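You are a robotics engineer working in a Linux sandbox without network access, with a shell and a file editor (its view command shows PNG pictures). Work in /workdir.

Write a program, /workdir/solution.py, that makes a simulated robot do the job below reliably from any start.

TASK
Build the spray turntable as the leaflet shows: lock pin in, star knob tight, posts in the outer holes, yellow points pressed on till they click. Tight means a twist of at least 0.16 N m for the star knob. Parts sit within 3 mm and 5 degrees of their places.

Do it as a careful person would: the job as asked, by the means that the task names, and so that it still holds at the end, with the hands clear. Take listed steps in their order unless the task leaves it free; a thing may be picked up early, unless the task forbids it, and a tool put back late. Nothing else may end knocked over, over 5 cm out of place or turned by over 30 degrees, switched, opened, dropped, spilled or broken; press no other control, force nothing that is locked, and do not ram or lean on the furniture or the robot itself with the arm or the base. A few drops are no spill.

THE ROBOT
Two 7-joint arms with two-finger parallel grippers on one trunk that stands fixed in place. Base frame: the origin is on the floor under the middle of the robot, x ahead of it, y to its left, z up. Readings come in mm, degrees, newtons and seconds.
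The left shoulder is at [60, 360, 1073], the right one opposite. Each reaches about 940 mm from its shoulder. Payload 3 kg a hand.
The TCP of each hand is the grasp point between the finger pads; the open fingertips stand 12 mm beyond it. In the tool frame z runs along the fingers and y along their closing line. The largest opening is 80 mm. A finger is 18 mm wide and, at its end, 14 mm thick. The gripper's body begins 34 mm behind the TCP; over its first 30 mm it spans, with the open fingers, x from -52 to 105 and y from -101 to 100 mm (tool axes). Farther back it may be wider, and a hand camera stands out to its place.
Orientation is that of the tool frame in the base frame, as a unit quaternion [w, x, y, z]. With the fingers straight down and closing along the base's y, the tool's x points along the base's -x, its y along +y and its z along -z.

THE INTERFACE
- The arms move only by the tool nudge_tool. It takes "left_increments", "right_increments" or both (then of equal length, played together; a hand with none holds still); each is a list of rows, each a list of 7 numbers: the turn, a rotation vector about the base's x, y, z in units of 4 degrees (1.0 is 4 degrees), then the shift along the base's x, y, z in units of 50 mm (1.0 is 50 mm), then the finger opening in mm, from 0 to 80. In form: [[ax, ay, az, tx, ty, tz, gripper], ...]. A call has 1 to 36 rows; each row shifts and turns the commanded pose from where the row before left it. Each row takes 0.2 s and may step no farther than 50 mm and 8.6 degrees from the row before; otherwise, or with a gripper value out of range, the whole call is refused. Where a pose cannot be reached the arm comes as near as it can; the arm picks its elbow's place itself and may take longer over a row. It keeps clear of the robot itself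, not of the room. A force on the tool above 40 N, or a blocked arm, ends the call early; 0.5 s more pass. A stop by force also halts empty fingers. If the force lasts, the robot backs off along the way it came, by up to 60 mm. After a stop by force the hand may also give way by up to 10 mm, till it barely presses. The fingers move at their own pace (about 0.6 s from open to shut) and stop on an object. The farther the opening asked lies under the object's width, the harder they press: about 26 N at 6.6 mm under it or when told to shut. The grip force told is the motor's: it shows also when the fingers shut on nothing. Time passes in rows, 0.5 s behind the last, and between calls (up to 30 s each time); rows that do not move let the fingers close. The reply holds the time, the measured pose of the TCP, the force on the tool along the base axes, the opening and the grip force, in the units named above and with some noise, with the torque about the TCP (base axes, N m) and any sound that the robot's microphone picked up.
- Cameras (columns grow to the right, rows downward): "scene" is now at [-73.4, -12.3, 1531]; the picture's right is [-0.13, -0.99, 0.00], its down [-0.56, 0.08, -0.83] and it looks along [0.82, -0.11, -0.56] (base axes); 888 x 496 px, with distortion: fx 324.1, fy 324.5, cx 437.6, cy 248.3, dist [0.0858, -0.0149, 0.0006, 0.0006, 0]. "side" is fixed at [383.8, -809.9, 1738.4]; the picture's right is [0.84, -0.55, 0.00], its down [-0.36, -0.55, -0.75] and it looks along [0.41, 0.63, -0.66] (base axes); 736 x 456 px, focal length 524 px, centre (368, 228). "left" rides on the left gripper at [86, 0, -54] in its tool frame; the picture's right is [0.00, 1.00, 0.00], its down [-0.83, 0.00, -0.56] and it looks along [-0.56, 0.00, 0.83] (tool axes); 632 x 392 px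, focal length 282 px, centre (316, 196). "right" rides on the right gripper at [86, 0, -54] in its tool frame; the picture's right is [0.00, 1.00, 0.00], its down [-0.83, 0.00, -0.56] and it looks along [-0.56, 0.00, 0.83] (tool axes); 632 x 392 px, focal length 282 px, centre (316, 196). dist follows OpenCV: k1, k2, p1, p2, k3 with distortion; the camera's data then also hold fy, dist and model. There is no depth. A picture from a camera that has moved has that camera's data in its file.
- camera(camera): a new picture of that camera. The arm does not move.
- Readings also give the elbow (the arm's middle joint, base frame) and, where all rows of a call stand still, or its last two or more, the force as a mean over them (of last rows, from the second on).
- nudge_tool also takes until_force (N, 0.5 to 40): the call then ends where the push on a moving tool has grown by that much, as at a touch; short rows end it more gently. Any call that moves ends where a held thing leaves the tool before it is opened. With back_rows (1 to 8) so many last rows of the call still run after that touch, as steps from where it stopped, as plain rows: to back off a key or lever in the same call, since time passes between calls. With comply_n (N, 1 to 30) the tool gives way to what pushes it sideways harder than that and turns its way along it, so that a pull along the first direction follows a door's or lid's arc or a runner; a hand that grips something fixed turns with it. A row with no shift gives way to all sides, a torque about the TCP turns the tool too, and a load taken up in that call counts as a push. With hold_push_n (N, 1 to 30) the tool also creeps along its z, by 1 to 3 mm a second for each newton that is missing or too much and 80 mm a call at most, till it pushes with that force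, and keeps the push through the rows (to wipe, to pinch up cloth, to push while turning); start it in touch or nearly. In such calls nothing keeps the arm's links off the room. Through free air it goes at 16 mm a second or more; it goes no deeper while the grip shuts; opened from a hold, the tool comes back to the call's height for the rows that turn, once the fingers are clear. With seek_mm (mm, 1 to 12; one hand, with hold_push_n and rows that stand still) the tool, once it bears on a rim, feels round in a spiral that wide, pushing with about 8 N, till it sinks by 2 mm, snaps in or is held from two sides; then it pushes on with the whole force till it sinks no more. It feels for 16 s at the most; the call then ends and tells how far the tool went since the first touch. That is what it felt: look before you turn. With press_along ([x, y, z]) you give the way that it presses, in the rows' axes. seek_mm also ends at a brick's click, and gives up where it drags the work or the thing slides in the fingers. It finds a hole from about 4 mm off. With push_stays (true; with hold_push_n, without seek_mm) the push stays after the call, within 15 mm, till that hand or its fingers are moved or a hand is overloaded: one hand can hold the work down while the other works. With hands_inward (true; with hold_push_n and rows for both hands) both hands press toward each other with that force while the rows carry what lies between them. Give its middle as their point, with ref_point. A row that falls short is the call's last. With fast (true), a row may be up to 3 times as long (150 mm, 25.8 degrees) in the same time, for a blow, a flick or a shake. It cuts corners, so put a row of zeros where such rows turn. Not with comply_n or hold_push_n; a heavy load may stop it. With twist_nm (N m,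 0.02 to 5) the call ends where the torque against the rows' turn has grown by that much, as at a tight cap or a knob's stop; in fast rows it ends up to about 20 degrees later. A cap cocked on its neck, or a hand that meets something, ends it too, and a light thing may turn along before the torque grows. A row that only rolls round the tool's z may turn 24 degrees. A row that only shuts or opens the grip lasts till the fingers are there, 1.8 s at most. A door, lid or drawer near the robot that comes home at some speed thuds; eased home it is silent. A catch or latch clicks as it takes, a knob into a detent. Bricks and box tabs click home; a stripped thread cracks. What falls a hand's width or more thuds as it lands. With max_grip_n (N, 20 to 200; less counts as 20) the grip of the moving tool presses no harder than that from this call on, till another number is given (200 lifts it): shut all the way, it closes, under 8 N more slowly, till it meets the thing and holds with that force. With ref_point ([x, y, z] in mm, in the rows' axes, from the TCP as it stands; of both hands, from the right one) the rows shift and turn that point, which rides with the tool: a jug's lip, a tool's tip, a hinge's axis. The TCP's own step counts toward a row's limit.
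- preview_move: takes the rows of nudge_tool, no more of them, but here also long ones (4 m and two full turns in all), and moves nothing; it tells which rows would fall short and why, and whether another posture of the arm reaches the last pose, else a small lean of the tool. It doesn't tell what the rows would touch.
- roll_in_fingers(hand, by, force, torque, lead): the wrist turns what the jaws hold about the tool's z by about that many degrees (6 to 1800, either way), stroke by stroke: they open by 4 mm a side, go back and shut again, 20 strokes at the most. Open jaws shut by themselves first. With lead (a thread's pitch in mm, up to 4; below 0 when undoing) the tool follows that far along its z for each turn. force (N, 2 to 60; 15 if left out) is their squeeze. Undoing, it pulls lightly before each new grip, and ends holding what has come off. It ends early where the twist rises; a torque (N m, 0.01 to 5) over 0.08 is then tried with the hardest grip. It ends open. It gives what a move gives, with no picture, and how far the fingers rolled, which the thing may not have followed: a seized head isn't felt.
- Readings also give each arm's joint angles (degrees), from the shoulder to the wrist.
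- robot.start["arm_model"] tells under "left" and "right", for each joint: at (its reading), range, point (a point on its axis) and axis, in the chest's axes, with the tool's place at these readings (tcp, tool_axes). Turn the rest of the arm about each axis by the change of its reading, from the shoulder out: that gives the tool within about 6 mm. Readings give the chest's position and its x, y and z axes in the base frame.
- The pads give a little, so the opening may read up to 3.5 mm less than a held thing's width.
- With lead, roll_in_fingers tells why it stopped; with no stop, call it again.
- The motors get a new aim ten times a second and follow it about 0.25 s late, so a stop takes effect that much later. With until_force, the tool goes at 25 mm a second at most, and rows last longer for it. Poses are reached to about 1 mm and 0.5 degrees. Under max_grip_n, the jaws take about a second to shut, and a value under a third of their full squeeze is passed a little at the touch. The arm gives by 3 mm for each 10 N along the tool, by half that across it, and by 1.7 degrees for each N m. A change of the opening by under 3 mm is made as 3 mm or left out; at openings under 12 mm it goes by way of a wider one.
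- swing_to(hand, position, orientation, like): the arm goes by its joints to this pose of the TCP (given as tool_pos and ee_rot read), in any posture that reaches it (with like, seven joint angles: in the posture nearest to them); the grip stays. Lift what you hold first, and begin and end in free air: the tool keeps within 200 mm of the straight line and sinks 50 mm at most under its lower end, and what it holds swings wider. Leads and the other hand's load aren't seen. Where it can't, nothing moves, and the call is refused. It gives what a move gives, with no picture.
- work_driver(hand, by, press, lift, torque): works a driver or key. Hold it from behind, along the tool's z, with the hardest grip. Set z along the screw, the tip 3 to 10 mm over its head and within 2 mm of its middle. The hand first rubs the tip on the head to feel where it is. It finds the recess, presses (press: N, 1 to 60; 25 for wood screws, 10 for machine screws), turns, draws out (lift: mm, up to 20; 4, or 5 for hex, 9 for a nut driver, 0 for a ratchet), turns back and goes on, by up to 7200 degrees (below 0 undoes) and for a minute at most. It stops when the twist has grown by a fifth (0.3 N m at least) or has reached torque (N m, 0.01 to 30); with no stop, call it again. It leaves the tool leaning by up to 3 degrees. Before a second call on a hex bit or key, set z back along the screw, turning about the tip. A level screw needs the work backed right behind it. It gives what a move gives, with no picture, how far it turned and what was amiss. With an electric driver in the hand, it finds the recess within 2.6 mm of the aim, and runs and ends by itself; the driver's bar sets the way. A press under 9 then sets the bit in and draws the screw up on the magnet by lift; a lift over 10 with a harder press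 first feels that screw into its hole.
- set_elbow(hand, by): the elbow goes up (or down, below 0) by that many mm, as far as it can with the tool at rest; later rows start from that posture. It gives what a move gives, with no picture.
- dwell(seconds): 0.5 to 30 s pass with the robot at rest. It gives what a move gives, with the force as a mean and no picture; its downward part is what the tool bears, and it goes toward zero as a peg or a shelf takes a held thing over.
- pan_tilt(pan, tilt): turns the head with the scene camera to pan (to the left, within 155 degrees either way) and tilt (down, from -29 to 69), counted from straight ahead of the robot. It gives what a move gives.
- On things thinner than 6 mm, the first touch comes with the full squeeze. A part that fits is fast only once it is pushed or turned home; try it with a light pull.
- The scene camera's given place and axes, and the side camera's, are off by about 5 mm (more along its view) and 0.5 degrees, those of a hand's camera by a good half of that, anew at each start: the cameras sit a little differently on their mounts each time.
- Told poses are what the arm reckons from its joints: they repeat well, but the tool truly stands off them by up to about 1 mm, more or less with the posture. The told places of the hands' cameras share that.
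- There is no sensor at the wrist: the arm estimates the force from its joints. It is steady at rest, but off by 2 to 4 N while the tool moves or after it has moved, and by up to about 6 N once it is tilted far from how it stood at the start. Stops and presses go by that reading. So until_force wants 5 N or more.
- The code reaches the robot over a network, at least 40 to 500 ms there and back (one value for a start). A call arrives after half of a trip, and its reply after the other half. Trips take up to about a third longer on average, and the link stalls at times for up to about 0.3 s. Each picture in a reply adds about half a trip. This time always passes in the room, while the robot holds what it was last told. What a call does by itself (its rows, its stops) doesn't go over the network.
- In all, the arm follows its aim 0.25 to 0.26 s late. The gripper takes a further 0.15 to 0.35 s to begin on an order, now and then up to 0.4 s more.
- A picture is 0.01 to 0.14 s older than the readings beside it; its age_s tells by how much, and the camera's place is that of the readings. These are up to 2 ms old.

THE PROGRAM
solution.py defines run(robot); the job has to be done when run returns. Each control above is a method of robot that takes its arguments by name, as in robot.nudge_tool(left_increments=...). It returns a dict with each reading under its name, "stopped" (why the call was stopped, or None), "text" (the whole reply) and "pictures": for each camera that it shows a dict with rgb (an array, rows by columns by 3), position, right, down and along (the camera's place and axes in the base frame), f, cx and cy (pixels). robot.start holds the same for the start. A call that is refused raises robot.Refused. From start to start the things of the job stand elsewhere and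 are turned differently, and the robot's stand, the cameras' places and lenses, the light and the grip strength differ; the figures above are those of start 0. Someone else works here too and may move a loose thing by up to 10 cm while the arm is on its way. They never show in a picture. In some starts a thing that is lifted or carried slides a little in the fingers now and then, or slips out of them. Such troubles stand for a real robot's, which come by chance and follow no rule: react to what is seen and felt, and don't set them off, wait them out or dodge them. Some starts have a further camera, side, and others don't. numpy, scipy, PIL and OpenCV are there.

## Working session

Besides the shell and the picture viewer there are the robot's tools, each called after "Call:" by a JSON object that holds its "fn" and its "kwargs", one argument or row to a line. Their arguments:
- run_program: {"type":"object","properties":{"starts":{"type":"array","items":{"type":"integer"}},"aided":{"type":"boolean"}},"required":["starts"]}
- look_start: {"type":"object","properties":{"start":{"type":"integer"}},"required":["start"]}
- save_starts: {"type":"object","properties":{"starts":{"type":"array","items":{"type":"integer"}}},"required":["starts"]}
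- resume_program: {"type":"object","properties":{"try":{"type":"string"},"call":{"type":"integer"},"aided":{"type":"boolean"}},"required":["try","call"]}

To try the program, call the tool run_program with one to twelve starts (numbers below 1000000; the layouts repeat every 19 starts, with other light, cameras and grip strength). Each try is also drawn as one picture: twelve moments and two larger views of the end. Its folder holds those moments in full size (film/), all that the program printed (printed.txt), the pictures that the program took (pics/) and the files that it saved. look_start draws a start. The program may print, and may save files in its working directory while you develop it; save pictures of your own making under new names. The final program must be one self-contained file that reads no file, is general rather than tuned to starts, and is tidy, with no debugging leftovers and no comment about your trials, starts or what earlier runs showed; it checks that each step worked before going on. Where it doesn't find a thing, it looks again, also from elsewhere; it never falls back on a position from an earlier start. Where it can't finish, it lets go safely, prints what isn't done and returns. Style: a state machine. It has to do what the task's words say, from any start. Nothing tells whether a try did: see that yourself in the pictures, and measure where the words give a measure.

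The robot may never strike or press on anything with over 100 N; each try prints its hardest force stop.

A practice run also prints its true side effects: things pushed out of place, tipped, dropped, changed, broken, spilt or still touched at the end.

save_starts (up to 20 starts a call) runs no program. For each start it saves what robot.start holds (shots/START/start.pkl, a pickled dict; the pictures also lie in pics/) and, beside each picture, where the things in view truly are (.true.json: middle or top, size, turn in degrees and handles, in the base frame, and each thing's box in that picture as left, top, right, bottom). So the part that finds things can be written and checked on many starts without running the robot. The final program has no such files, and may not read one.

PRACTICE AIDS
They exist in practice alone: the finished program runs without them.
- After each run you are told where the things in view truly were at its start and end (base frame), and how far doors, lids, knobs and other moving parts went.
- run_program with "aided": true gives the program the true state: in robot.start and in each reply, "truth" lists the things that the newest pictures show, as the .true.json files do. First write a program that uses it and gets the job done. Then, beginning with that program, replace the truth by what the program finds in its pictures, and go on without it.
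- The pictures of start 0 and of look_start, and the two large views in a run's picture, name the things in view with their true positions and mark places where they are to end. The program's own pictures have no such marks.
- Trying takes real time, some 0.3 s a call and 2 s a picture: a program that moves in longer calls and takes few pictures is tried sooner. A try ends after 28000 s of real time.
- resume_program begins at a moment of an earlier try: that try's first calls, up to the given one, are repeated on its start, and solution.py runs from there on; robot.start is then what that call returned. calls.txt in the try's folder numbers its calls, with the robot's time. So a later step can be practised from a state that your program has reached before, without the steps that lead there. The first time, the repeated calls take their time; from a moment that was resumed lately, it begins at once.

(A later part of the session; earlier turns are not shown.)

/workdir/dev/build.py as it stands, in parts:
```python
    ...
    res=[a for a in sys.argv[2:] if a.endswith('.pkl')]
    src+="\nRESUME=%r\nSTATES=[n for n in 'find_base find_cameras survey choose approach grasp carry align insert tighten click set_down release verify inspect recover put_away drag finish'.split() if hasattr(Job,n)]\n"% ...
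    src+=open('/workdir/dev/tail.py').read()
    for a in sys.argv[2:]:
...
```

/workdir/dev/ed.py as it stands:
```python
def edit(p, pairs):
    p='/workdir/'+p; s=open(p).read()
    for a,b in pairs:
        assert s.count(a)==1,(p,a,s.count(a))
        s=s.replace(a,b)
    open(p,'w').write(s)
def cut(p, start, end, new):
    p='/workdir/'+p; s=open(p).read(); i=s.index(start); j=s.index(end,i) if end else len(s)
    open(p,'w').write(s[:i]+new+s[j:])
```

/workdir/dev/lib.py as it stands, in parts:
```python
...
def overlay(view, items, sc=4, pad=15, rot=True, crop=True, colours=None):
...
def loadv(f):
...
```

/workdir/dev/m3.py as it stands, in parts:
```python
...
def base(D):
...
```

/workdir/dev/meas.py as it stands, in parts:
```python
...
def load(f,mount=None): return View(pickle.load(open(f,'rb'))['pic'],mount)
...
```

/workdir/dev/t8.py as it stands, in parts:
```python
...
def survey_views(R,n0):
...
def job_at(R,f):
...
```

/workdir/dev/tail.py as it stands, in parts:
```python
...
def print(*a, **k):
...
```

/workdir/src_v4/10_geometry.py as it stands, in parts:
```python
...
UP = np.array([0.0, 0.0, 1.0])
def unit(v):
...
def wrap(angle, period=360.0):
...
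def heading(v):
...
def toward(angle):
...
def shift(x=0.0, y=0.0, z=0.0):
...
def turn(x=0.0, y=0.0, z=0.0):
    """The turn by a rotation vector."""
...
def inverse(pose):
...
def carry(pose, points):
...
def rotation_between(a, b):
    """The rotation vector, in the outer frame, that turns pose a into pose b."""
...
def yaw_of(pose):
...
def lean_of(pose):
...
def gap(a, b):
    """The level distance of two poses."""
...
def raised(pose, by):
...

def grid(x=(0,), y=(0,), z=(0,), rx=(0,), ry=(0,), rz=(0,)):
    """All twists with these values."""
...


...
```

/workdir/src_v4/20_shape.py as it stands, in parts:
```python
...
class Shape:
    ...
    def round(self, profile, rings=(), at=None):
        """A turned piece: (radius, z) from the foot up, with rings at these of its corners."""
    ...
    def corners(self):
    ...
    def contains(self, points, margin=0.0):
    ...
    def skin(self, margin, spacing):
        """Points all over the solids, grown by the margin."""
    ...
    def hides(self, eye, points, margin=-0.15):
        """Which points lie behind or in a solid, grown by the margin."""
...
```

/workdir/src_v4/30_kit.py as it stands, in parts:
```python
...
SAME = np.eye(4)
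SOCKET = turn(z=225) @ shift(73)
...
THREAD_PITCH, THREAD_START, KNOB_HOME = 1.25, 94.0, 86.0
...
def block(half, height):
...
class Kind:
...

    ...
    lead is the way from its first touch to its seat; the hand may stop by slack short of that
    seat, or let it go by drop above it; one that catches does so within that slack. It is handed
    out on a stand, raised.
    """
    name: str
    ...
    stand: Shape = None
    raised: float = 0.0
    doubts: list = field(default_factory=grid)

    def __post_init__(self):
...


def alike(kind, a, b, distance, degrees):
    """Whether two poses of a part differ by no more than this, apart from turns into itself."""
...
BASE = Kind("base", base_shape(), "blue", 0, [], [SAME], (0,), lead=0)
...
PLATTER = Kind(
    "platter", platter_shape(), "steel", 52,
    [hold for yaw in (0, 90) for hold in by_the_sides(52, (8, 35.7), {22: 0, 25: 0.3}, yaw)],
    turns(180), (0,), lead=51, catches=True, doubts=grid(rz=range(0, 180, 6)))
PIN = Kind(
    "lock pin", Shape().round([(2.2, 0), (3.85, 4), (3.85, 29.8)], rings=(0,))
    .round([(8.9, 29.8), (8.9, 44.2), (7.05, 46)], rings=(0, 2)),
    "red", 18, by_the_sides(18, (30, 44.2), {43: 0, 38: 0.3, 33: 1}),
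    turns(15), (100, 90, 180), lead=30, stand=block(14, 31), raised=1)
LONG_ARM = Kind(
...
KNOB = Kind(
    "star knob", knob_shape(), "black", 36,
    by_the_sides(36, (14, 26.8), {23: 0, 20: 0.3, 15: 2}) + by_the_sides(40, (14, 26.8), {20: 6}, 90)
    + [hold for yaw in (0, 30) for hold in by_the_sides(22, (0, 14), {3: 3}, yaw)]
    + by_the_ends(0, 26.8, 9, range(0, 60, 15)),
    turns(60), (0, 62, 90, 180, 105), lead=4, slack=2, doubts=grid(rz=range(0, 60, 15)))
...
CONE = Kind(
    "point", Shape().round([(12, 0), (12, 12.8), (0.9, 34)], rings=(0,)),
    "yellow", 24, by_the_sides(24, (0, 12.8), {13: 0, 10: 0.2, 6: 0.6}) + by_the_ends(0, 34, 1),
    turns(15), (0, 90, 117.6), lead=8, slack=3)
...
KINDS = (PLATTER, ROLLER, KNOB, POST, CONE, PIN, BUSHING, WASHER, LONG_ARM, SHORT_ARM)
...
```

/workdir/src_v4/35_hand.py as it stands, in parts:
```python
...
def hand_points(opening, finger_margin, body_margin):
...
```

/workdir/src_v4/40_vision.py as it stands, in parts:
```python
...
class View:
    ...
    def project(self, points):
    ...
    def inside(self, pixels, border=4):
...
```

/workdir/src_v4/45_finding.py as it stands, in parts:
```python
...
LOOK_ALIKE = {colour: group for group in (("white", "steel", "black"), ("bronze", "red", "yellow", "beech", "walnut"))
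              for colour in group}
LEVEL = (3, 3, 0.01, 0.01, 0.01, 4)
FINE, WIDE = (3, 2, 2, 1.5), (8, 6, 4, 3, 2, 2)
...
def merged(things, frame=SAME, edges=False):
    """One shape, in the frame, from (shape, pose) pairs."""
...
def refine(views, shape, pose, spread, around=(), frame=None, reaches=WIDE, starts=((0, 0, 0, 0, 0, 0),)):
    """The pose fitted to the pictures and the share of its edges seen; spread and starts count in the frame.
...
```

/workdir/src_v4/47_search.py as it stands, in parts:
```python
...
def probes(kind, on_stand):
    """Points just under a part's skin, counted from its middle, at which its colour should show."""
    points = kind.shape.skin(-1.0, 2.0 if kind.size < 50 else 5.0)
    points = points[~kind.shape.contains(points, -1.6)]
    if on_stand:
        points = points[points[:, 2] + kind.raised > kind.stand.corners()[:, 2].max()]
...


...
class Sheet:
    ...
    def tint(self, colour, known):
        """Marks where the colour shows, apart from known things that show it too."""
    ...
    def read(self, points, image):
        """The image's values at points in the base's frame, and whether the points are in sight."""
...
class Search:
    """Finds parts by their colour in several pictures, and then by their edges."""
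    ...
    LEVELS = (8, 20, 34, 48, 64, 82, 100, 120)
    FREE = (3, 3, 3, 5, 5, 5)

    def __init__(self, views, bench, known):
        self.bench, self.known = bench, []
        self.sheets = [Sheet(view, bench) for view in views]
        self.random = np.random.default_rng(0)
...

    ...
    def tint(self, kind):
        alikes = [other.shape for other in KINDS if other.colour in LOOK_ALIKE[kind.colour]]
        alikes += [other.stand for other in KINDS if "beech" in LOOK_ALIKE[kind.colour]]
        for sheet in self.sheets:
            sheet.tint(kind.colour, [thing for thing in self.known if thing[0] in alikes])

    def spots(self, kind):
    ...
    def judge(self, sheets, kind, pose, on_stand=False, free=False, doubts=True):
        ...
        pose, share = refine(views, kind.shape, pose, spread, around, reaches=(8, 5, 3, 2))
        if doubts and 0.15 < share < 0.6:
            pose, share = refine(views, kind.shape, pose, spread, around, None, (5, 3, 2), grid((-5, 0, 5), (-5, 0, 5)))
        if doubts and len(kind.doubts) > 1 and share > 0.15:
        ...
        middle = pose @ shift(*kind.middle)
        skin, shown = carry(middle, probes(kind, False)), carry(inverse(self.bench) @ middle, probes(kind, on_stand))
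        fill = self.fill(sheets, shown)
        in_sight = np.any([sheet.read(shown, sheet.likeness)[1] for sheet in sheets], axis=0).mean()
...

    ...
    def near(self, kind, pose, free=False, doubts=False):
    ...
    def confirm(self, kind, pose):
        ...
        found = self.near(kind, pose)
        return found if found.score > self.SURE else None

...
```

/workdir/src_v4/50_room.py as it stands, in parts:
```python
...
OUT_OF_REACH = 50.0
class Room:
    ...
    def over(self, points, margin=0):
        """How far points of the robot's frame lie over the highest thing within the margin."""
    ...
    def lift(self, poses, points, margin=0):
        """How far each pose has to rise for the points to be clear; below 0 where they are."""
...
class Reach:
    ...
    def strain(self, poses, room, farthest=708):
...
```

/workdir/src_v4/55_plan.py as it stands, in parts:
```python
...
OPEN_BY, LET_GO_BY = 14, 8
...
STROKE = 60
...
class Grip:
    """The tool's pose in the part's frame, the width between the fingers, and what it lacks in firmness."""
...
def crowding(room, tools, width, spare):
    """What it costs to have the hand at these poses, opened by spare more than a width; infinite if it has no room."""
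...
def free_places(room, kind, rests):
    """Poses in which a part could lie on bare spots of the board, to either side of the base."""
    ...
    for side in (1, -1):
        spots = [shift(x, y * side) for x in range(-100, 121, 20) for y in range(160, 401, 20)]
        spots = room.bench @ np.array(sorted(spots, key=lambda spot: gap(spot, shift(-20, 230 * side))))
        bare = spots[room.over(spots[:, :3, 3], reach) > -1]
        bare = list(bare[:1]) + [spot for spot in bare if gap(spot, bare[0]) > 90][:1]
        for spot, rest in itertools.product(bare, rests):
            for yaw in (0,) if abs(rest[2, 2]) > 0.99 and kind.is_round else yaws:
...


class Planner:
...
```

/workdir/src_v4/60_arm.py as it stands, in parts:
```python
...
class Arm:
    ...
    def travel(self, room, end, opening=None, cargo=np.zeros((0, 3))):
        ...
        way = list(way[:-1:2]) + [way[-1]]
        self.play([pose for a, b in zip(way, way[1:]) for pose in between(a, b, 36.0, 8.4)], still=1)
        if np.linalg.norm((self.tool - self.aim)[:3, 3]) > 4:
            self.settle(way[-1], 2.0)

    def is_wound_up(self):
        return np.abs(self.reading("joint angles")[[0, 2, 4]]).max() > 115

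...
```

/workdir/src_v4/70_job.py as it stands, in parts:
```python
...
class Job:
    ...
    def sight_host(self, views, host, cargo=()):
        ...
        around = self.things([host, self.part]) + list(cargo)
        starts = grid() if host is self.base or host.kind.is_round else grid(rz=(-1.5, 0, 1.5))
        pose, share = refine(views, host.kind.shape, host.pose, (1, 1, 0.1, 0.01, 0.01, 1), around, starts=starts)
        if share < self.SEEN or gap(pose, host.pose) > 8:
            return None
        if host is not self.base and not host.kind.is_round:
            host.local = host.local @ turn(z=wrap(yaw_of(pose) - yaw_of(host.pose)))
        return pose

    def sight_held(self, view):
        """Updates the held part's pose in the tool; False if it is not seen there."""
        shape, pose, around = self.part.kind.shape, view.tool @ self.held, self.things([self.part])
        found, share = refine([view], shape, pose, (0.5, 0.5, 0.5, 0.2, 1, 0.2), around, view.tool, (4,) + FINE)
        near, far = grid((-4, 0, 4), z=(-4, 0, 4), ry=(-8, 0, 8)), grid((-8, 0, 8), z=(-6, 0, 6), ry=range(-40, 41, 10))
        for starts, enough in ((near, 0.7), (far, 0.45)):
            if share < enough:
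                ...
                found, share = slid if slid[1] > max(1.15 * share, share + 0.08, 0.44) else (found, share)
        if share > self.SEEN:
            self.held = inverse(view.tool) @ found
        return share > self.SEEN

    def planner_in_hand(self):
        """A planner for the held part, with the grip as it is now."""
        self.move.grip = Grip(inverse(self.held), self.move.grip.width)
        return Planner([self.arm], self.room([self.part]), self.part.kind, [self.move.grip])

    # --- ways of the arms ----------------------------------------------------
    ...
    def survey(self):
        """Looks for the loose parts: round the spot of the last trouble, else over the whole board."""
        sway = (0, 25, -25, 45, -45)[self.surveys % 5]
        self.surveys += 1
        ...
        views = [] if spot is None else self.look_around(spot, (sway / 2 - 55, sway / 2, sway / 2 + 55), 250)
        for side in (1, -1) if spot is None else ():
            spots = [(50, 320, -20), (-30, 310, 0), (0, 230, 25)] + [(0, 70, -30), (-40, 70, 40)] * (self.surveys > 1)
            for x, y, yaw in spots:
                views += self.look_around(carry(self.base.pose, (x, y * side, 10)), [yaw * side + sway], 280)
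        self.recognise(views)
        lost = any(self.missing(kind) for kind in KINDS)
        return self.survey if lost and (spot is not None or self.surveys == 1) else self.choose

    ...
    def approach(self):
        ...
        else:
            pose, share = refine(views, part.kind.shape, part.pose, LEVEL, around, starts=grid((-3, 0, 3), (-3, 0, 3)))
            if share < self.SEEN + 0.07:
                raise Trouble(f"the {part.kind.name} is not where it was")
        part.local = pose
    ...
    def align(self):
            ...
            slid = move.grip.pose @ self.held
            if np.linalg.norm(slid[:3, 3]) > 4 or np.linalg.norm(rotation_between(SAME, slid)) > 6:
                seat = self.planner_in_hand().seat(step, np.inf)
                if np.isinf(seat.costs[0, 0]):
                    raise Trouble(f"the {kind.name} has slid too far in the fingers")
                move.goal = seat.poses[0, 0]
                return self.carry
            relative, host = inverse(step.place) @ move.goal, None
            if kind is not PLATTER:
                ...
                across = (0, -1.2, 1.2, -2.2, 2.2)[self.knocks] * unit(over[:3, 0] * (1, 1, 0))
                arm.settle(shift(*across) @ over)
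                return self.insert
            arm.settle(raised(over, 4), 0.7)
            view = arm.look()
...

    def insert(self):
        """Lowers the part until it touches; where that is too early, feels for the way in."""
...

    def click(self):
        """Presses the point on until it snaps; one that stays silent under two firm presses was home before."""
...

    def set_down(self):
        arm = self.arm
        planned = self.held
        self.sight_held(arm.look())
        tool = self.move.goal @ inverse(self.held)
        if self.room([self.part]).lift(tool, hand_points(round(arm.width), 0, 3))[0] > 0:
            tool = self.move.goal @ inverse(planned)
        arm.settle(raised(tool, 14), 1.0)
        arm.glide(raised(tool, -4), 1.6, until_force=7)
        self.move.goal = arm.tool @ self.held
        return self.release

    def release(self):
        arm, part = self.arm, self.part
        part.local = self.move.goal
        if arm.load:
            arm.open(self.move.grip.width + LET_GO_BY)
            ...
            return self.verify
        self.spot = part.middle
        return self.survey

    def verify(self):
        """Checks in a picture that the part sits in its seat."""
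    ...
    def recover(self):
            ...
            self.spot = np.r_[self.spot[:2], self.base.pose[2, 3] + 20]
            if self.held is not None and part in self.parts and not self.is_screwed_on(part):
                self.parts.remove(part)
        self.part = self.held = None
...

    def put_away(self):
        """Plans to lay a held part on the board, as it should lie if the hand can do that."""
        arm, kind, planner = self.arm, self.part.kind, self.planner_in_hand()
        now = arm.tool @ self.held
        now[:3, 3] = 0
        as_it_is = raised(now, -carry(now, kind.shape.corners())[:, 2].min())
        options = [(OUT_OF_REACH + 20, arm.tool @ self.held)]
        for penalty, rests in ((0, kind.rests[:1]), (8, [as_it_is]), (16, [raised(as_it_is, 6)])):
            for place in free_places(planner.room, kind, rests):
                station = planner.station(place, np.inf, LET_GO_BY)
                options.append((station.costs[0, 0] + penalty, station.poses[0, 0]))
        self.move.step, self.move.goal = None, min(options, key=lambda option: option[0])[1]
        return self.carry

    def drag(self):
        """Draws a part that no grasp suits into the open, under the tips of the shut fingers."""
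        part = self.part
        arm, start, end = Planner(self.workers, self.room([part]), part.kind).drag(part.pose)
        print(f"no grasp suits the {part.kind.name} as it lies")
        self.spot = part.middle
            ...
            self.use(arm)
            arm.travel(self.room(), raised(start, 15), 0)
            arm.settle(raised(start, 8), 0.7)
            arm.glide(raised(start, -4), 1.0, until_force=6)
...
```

```bash
cd /workdir && cat src/20_shape.py | sed -n 20,156p | grep -n "def \|class " ; cat > /tmp/e.py <<'E'
import sys; sys.path.insert(0,'/workdir/dev')
from ed import *
edit('src/10_geometry.py',[('''def grid(''','''def about(point, yaw):
    """The turn about the upright through a point."""
    return shift(*point) @ turn(z=yaw) @ shift(*-point)


def grid(''')])
edit('src/30_kit.py',[
('''    seat, or let it go by drop above it; one that catches does so within that slack. It is handed
    out on a stand, raised.
''','''    seat, or let it go by drop above it; one that catches does so within that slack. It is handed
    out on a stand, raised. Its tail, from the origin on, lacks its colour.
'''),
('''    raised: float = 0.0
''','''    raised: float = 0.0
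    tail: float = 0.0
'''),
('lead=30, stand=block(14, 31), raised=1)','lead=30, stand=block(14, 31), raised=1, tail=30)'),
])
edit('src/47_search.py',[
('''    points = points[~kind.shape.contains(points, -1.6)]
''','''    points = points[~kind.shape.contains(points, -1.6) & (points[:, 2] > (kind.tail or -np.inf))]
'''),
('''    FREE = (3, 3, 3, 5, 5, 5)
''','''    FREE = (3, 3, 3, 5, 5, 5)
    RED_SOCKET = Shape().round([(9, 16), (9, 40.3)], at=SOCKET)
    SWAYS = grid() + [(0, 0, 0, *angle * toward(way)) for angle in range(22, 177, 22)
                      for way in np.arange(0, 360, 24 / math.sin(math.radians(angle)))]
'''),
('''        for sheet in self.sheets:
            sheet.tint(kind.colour, [thing for thing in self.known if thing[0] in alikes])
''','''        known = [thing for thing in self.known if thing[0] in alikes] + [(self.RED_SOCKET, self.bench)] * (kind is PIN)
        for sheet in self.sheets:
            sheet.tint(kind.colour, known)
'''),
('''        if doubts and 0.15 < share < 0.6:
''','''        if doubts and kind.tail and not on_stand:
            head = pose @ shift(*kind.middle + probes(kind, False).mean(0))
            frame, sways = (head, self.SWAYS) if free else (shift(*head[:3, 3]), grid(rz=range(-180, 180, 15)))
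            pose, share = refine(views, kind.shape, pose, spread, around, frame, (8, 5, 3, 2), sways)
        if doubts and 0.15 < share < 0.6:
'''),
('''        skin, shown = carry(middle, probes(kind, False)), carry(inverse(self.bench) @ middle, probes(kind, on_stand))
''','''        skin, shown = carry(pose, kind.shape.skin(-1, 5)), carry(inverse(self.bench) @ middle, probes(kind, on_stand))
'''),
('return found if found.score > self.SURE else None','return found if found.score > self.LIKELY + 0.05 else None'),
])
edit('src/55_plan.py',[
('''        spots = [shift(x, y * side) for x in range(-100, 121, 20) for y in range(160, 401, 20)]
        spots = room.bench @ np.array(sorted(spots, key=lambda spot: gap(spot, shift(-20, 230 * side))))
        bare = spots[room.over(spots[:, :3, 3], reach) > -1]
        bare = list(bare[:1]) + [spot for spot in bare if gap(spot, bare[0]) > 90][:1]
''','''        spots = room.bench @ np.array([shift(x, y * side) for x in range(-105, 121, 15) for y in range(125, 401, 15)])
        spots, bare = spots[room.over(spots[:, :3, 3], reach) > -1], []
        for x, y in ((-20, 230), (-80, 150), (20, 320)):
            apart = [spot for spot in spots if all(gap(spot, other) > 60 for other in bare)]
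            bare += sorted(apart, key=lambda spot: gap(spot, room.bench @ shift(x, y * side)))[:1]
''')])
edit('src/60_arm.py',[
('''        self.play([pose for a, b in zip(way, way[1:]) for pose in between(a, b, 36.0, 8.4)], still=1)
''','''        landing = [b[2, 3] < min(a[2, 3] - 8, way[-1][2, 3] + 50) for a, b in zip(way, way[1:])]
        self.play([pose for a, b, slowly in zip(way, way[1:], landing)
                   for pose in between(a, b, 13.0 if slowly else 36.0, 8.4)], still=1)
'''),
('''    def is_wound_up(self):''','''    def lower(self, level, force):
        """Goes straight down to a height of the tool, or to a touch."""
        return self.glide(raised(self.aim, level - self.aim[2, 3]), 1.6, until_force=force)

    def seek(self, width):
        """Presses down and feels round for a way in."""
        self.play([], still=3, hold_push_n=10, seek_mm=width, press_along=[0, 0, -1])

    def is_wound_up(self):'''),
])
J='src/70_job.py'
edit(J,[
('''        starts = grid() if host is self.base or host.kind.is_round else grid(rz=(-1.5, 0, 1.5))
        pose, share = refine(views, host.kind.shape, host.pose, (1, 1, 0.1, 0.01, 0.01, 1), around, starts=starts)
        if share < self.SEEN or gap(pose, host.pose) > 8:
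            return None
        if host is not self.base and not host.kind.is_round:
''','''        may_turn = host is not self.base and not host.kind.is_round
        spread, starts = (1, 1, 0.1, 0.01, 0.01, may_turn + 0.01), grid(rz=(-1.5, 0, 1.5) if may_turn else (0,))
        pose, share = refine(views, host.kind.shape, host.pose, spread, around, starts=starts)
        if share < self.SEEN or gap(pose, host.pose) > 8:
            return None
        if may_turn:
'''),
('''        """Updates the held part's pose in the tool; False if it is not seen there."""
''','''        """Updates the held part's pose in the tool; False if it is not seen there.

        A small shift along the line of sight alone is put down to blur.
        """
'''),
('''        if share > self.SEEN:
            self.held = inverse(view.tool) @ found
''','''        ray, moved = unit(view.tool[:3, 3] - view.pose[:3, 3]), carry(found - pose, inverse(self.held)[:3, 3])
        if np.linalg.norm(np.cross(moved, ray)) < 1.5 and abs(moved @ ray) < 4:
            found = shift(*-(moved @ ray) * ray) @ found
        if share > self.SEEN:
            self.held = inverse(view.tool) @ found
'''),
('''        self.move.grip = Grip(inverse(self.held), self.move.grip.width)
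        return Planner([self.arm], self.room([self.part]), self.part.kind, [self.move.grip])
''','''        grip = Grip(inverse(self.held), self.move.grip.width)
        return Planner([self.arm], self.room([self.part]), self.part.kind, [grip])
'''),
('''    def planner_in_hand(self):''','''    def sight_base(self, views):
        """Follows the base if it has been pushed."""
        views = [view for view in views if view.inside(view.project(self.base.middle), 20)][-3:]
        built = [part for part in self.parts if part is self.base or part.host and part.kind is not PLATTER]
        shape = merged([(part.kind.shape, part.pose) for part in built], self.base.pose, edges=True)
        around, pose = self.things(built), self.base.pose
        as_it_was = refine(views, shape, pose, (0.3, 0.3, 0.3, 0.01, 0.01, 0.1), around, pose, FINE)[1]
        found, share = refine(views, shape, pose, LEVEL, around, pose, (12,) + WIDE, grid((-12, 0, 12), (-12, 0, 12)))
        if share > max(as_it_was + 0.05, self.SEEN) and not alike(BASE, found, pose, 2, 1.5):
            print("the base has been pushed")
            self.base.local = found

    def planner_in_hand(self):'''),
('''        """Looks for the loose parts: round the spot of the last trouble, else over the whole board."""
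''','''        """Looks for the loose parts: round the spot of the last trouble, and without one or often, all over."""
'''),
('''        for side in (1, -1) if spot is None else ():
''','''        for side in (1, -1) if spot is None or self.step.tries % 4 == 3 else ():
'''),
('''        self.recognise(views)
        lost''','''        if self.surveys > 1:
            self.sight_base(views)
        self.recognise(views)
        lost'''),
('''        else:
            pose, share = refine(views, part.kind.shape, part.pose, LEVEL, around, starts=grid((-3, 0, 3), (-3, 0, 3)))
''','''        elif merged(around).hides(views[0].pose[:3, 3], carry(part.pose, part.kind.shape.skin(0, 5))).mean() > 0.6:
            pose = part.pose
        else:
            pose, share = refine(views, part.kind.shape, part.pose, LEVEL, around, starts=grid((-3, 0, 3), (-3, 0, 3)))
'''),
('''            if np.linalg.norm(slid[:3, 3]) > 4 or np.linalg.norm(rotation_between(SAME, slid)) > 6:
                seat = self.planner_in_hand().seat(step, np.inf)
                if np.isinf(seat.costs[0, 0]):
                    raise Trouble(f"the {kind.name} has slid too far in the fingers")
                move.goal = seat.poses[0, 0]
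                return self.carry
''','''            far, tilt = np.linalg.norm(slid[:3, 3]), np.linalg.norm(rotation_between(SAME, slid))
            if far > 4 or tilt > 6:
                planner = self.planner_in_hand()
                seat = planner.seat(step, np.inf)
                if np.isfinite(seat.costs[0, 0]):
                    move.grip, move.goal = planner.grips[0], seat.poses[0, 0]
                    return self.carry
                if far > 8 or tilt > 12:
                    raise Trouble(f"the {kind.name} has slid too far in the fingers")
                self.held[:3, :3] = move.grip.pose[:3, :3].T
'''),
('''                arm.settle(shift(*across) @ over)
                return self.insert
''','''                arm.settle(shift(*across) @ over)
                return self.line_up if kind is PIN else self.insert
'''),
])
cut(J,'    def insert(self):','    def click(self):','''    def line_up(self):
        """Dips the pin into the platter's notch and draws that over the socket; the platter turns freely."""
        arm, platter = self.arm, next(part for part in self.parts if part.kind is PLATTER)
        around = self.things([platter, self.part]) + [(PIN.shape, arm.tool @ self.held)]
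        seen, share = refine([arm.look()], PLATTER.shape, platter.pose, (1, 1, 0.1, 0.01, 0.01, 3), around,
                             starts=grid(rz=range(-44, 45, 4)))
        spindle, socket = self.base.pose[:3, 3], self.goal[:3, 3]
        off = wrap(yaw_of(seen) - yaw_of(self.base.pose), 180) * (share > self.SEEN)
        home, dip = self.goal @ inverse(self.held), 19

        def tool(angle, height):
            return shift(*carry(about(spindle, angle), socket) - socket + height * UP) @ home

        arm.settle(tool(off + (0, 1.5, -1.5, 3, -3)[self.knocks], PIN.lead + 6))
        for force in (8, 11):
            if not arm.lower(home[2, 3] + dip, force):
                break
        if arm.tool[2, 3] - home[2, 3] > dip + 3:
            arm.seek(5)
        short = arm.tool[2, 3] - home[2, 3]
        if short > dip + 3:
            return self.miss(short)
        if short > dip - 6:
            arm.glide(raised(arm.aim, dip - short), 3.0)
            arm.play([tool(angle, dip) for angle in np.linspace(off, 0, int(abs(off) / 1.5) + 2)[1:]])
            arm.settle(tool(0, dip), 0.5)
        return self.insert

    def insert(self):
        """Lowers the part until it touches; where that is too early, feels for the way in."""
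        arm, kind = self.arm, self.part.kind
        home = self.goal @ inverse(self.held)
        drop = self.goal[2, 3] - self.seat[2, 3]
        for force, beyond in ((8, 3), (13, 5)):
            arm.lower(home[2, 3] - beyond * (drop < 0.5), force)
            short = arm.tool[2, 3] - home[2, 3]
            if short < kind.slack or abs(short + drop - kind.lead) < 2.5:
                break
        if (short > kind.slack or kind.catches) and "snap" not in arm.sounds:
            arm.seek(4 + (self.knocks > 1) if short > kind.slack else 2)
        if kind is CONE and "snap" in arm.sounds:
            return self.click
        self.sight_held(arm.look())
        short = (arm.tool @ self.held)[2, 3] - self.goal[2, 3]
        if short > kind.slack + 1 and short + drop > kind.drop + 1:
            return self.miss(short + drop)
        if kind.catches:
            arm.settle(raised(home, arm.tool[2, 3] - home[2, 3]), 0.6)
        return {KNOB: self.tighten, CONE: self.click}.get(kind, self.release)

    def miss(self, short):
        """Lifts a part that stopped short of its seat, for another try."""
        arm, kind = self.arm, self.part.kind
        print(f"the {kind.name} stopped {short:.1f} mm short of its seat")
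        arm.glide(raised(arm.aim, max(kind.lead + 10 - short, 5)), 5.0)
        self.knocks += 1
        if self.knocks > self.MOST_KNOCKS:
            raise Trouble(f"the {kind.name} does not go home")
        return self.align

    def tighten(self):
        """Screws the knob down, stroke by stroke, until it resists with well over the twist asked for."""
        arm, room, width, start = self.arm, self.room([self.part]), self.move.grip.width, self.arm.tool
        spindle = (start @ self.held + self.seat)[:3, 3] / 2
        to_go = max(360 * (start @ self.held - self.step.final)[2, 3] / THREAD_PITCH, 0)
        angles = np.arange(-240, 121, 10)
        tools = np.array([about(spindle, angle) @ start for angle in angles])
        costs = arm.reach.strain(tools, room) + crowding(room, tools, width + OPEN_BY - LET_GO_BY, LET_GO_BY)
        easy = costs < OUT_OF_REACH
        low = max([angle for angle in angles[~easy] if angle < 0], default=-250) + 10
        high = min([angle for angle in angles[~easy] if angle > 0], default=130) - 10
        high = max(high, 0) // STROKE * STROKE
        low = max(-STROKE * max(-low // STROKE, 1), high - 240)
        angle = turned = 0.0

        def way(first, last, step):
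            sunk = raised(start, -0.8 * THREAD_PITCH / 360 * min(turned, to_go))
            along = np.linspace(first, last, math.ceil(abs(last - first) / step) + 1)[1:]
            return [about(spindle, a) @ sunk for a in along]

        for _ in range(120):
            stop = arm.play(way(angle, min(low, angle - 20), 6), still=1, twist_nm=0.35)
            reached = angle - 130 + wrap(heading(arm.tool[:3, 1]) - heading(start[:3, 1]) - angle + 130)
            turned += angle - reached
            loaded, on_tips = arm.reading("wrist_torque")[2], arm.width > 37.5
            arm.open(width + OPEN_BY)
            twisting = arm.reading("wrist_torque")[2] - loaded
            if stop and angle - reached < 25 and twisting > 0.28:
                print(f"the knob holds against {twisting:.2f} N m")
                self.step.secured = self.step.threaded = turned > to_go - 900
                return self.release
            if turned > to_go + 1600:
                break
            lobes = reached + on_tips * STROKE / 2
            angle = lobes + (high + 10 - lobes) // STROKE * STROKE
            arm.aim = arm.tool  # or small errors of the many strokes would add up
            arm.play(way(reached, angle, 7.5), still=1)
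            self.step.threaded = False
            arm.shut(width, leeway=3)
            self.step.threaded, self.part.local = turned > 540 or to_go < 1500, arm.tool @ self.held
        self.step.threaded = False
        raise Trouble("the knob does not get tight")

''')
cut(J,'    def set_down(self):','    def release(self):','''    def set_down(self):
        arm = self.arm
        planned = self.held
        self.sight_held(arm.look())
        tool = self.move.goal @ inverse(self.held)
        if self.room([self.part]).lift(tool, hand_points(round(arm.width), 0, 3))[0] > 0:
            tool = self.move.goal @ inverse(planned)
        arm.settle(raised(tool, max(arm.aim[2, 3] - tool[2, 3], 14)), 0.6)
        for force in (7, 11):
            arm.lower(tool[2, 3] - 4, force)
            if arm.tool[2, 3] < tool[2, 3] + 4:
                break
        self.move.goal = arm.tool @ self.held
        return self.release

''')
edit(J,[
('''            if self.held is not None and part in self.parts and not self.is_screwed_on(part):
''','''            if part in self.parts and not self.is_screwed_on(part):
'''),
('''        self.spot = part.middle
        if arm:
''','''        self.spot = part.middle
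        self.parts.remove(part)
        if arm:
'''),
('''            arm.travel(self.room(), raised(start, 15), 0)
''','''            arm.travel(room, raised(start, 15), 0)
'''),
('''        part = self.part
        arm, start, end =''','''        part, room = self.part, self.room()
        arm, start, end ='''),
])
cut(J,'    def put_away(self):','    def drag(self):','''    def put_away(self):
        """Plans to lay a held part back or on the board; if the way to such a spot has just failed, right here."""
        arm, kind, move, planner = self.arm, self.part.kind, self.move, self.planner_in_hand()
        now, back = arm.tool @ self.held, self.grasps[-1] @ self.held
        as_it_is = shift(*-now[:3, 3]) @ now
        as_it_is = raised(as_it_is, -carry(as_it_is, kind.shape.corners())[:, 2].min())
        if move.step is None:
            move.goal = shift(*now[:2, 3], self.base.pose[2, 3]) @ as_it_is
            return self.set_down
        as_it_was = alike(kind, back, self.part.pose, 6, 5) and not self.has_fallen(self.part)
        options = [(0, self.part.pose) if as_it_was else (OUT_OF_REACH + 20, back)]
        for penalty, rests in ((0, kind.rests[:1]), (8, [as_it_is]), (16, [raised(as_it_is, 6)])):
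            for place in () if as_it_was else free_places(planner.room, kind, rests):
                station = planner.station(place, np.inf, LET_GO_BY)
                options.append((station.costs[0, 0] + penalty, station.poses[0, 0]))
        move.step, move.goal = None, back if as_it_was else min(options, key=lambda option: option[0])[1]
        return self.carry

''')
E
python3 /tmp/e.py; sed -i 's/align insert/align line_up insert/' dev/build.py; python3 dev/build.py dev; awk 'length>120{print FILENAME": "FNR}' src/*
```

```text
3:    def _edge(self, points, tangents, at):
9:    def line(self, a, b, at=None):
16:    def loop(self, corners, at=None):
21:    def ring(self, radius, z, at=None):
26:    def solid(self, normals, offsets, corners, at=None):
32:    def box(self, x, y, z, at=None, edges=True):
41:    def prism(self, outline, z, at=None):
48:    def round(self, profile, rings=(), at=None):
64:    def add(self, other, at, edges=True):
72:    def near_line(self, a, b, distance):
82:    def corners(self):
85:    def contains(self, points, margin=0.0):
89:    def skin(self, margin, spacing):
103:    def outline(self, eye):
119:    def hides(self, eye, points, margin=-0.15):
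2276 lines
```

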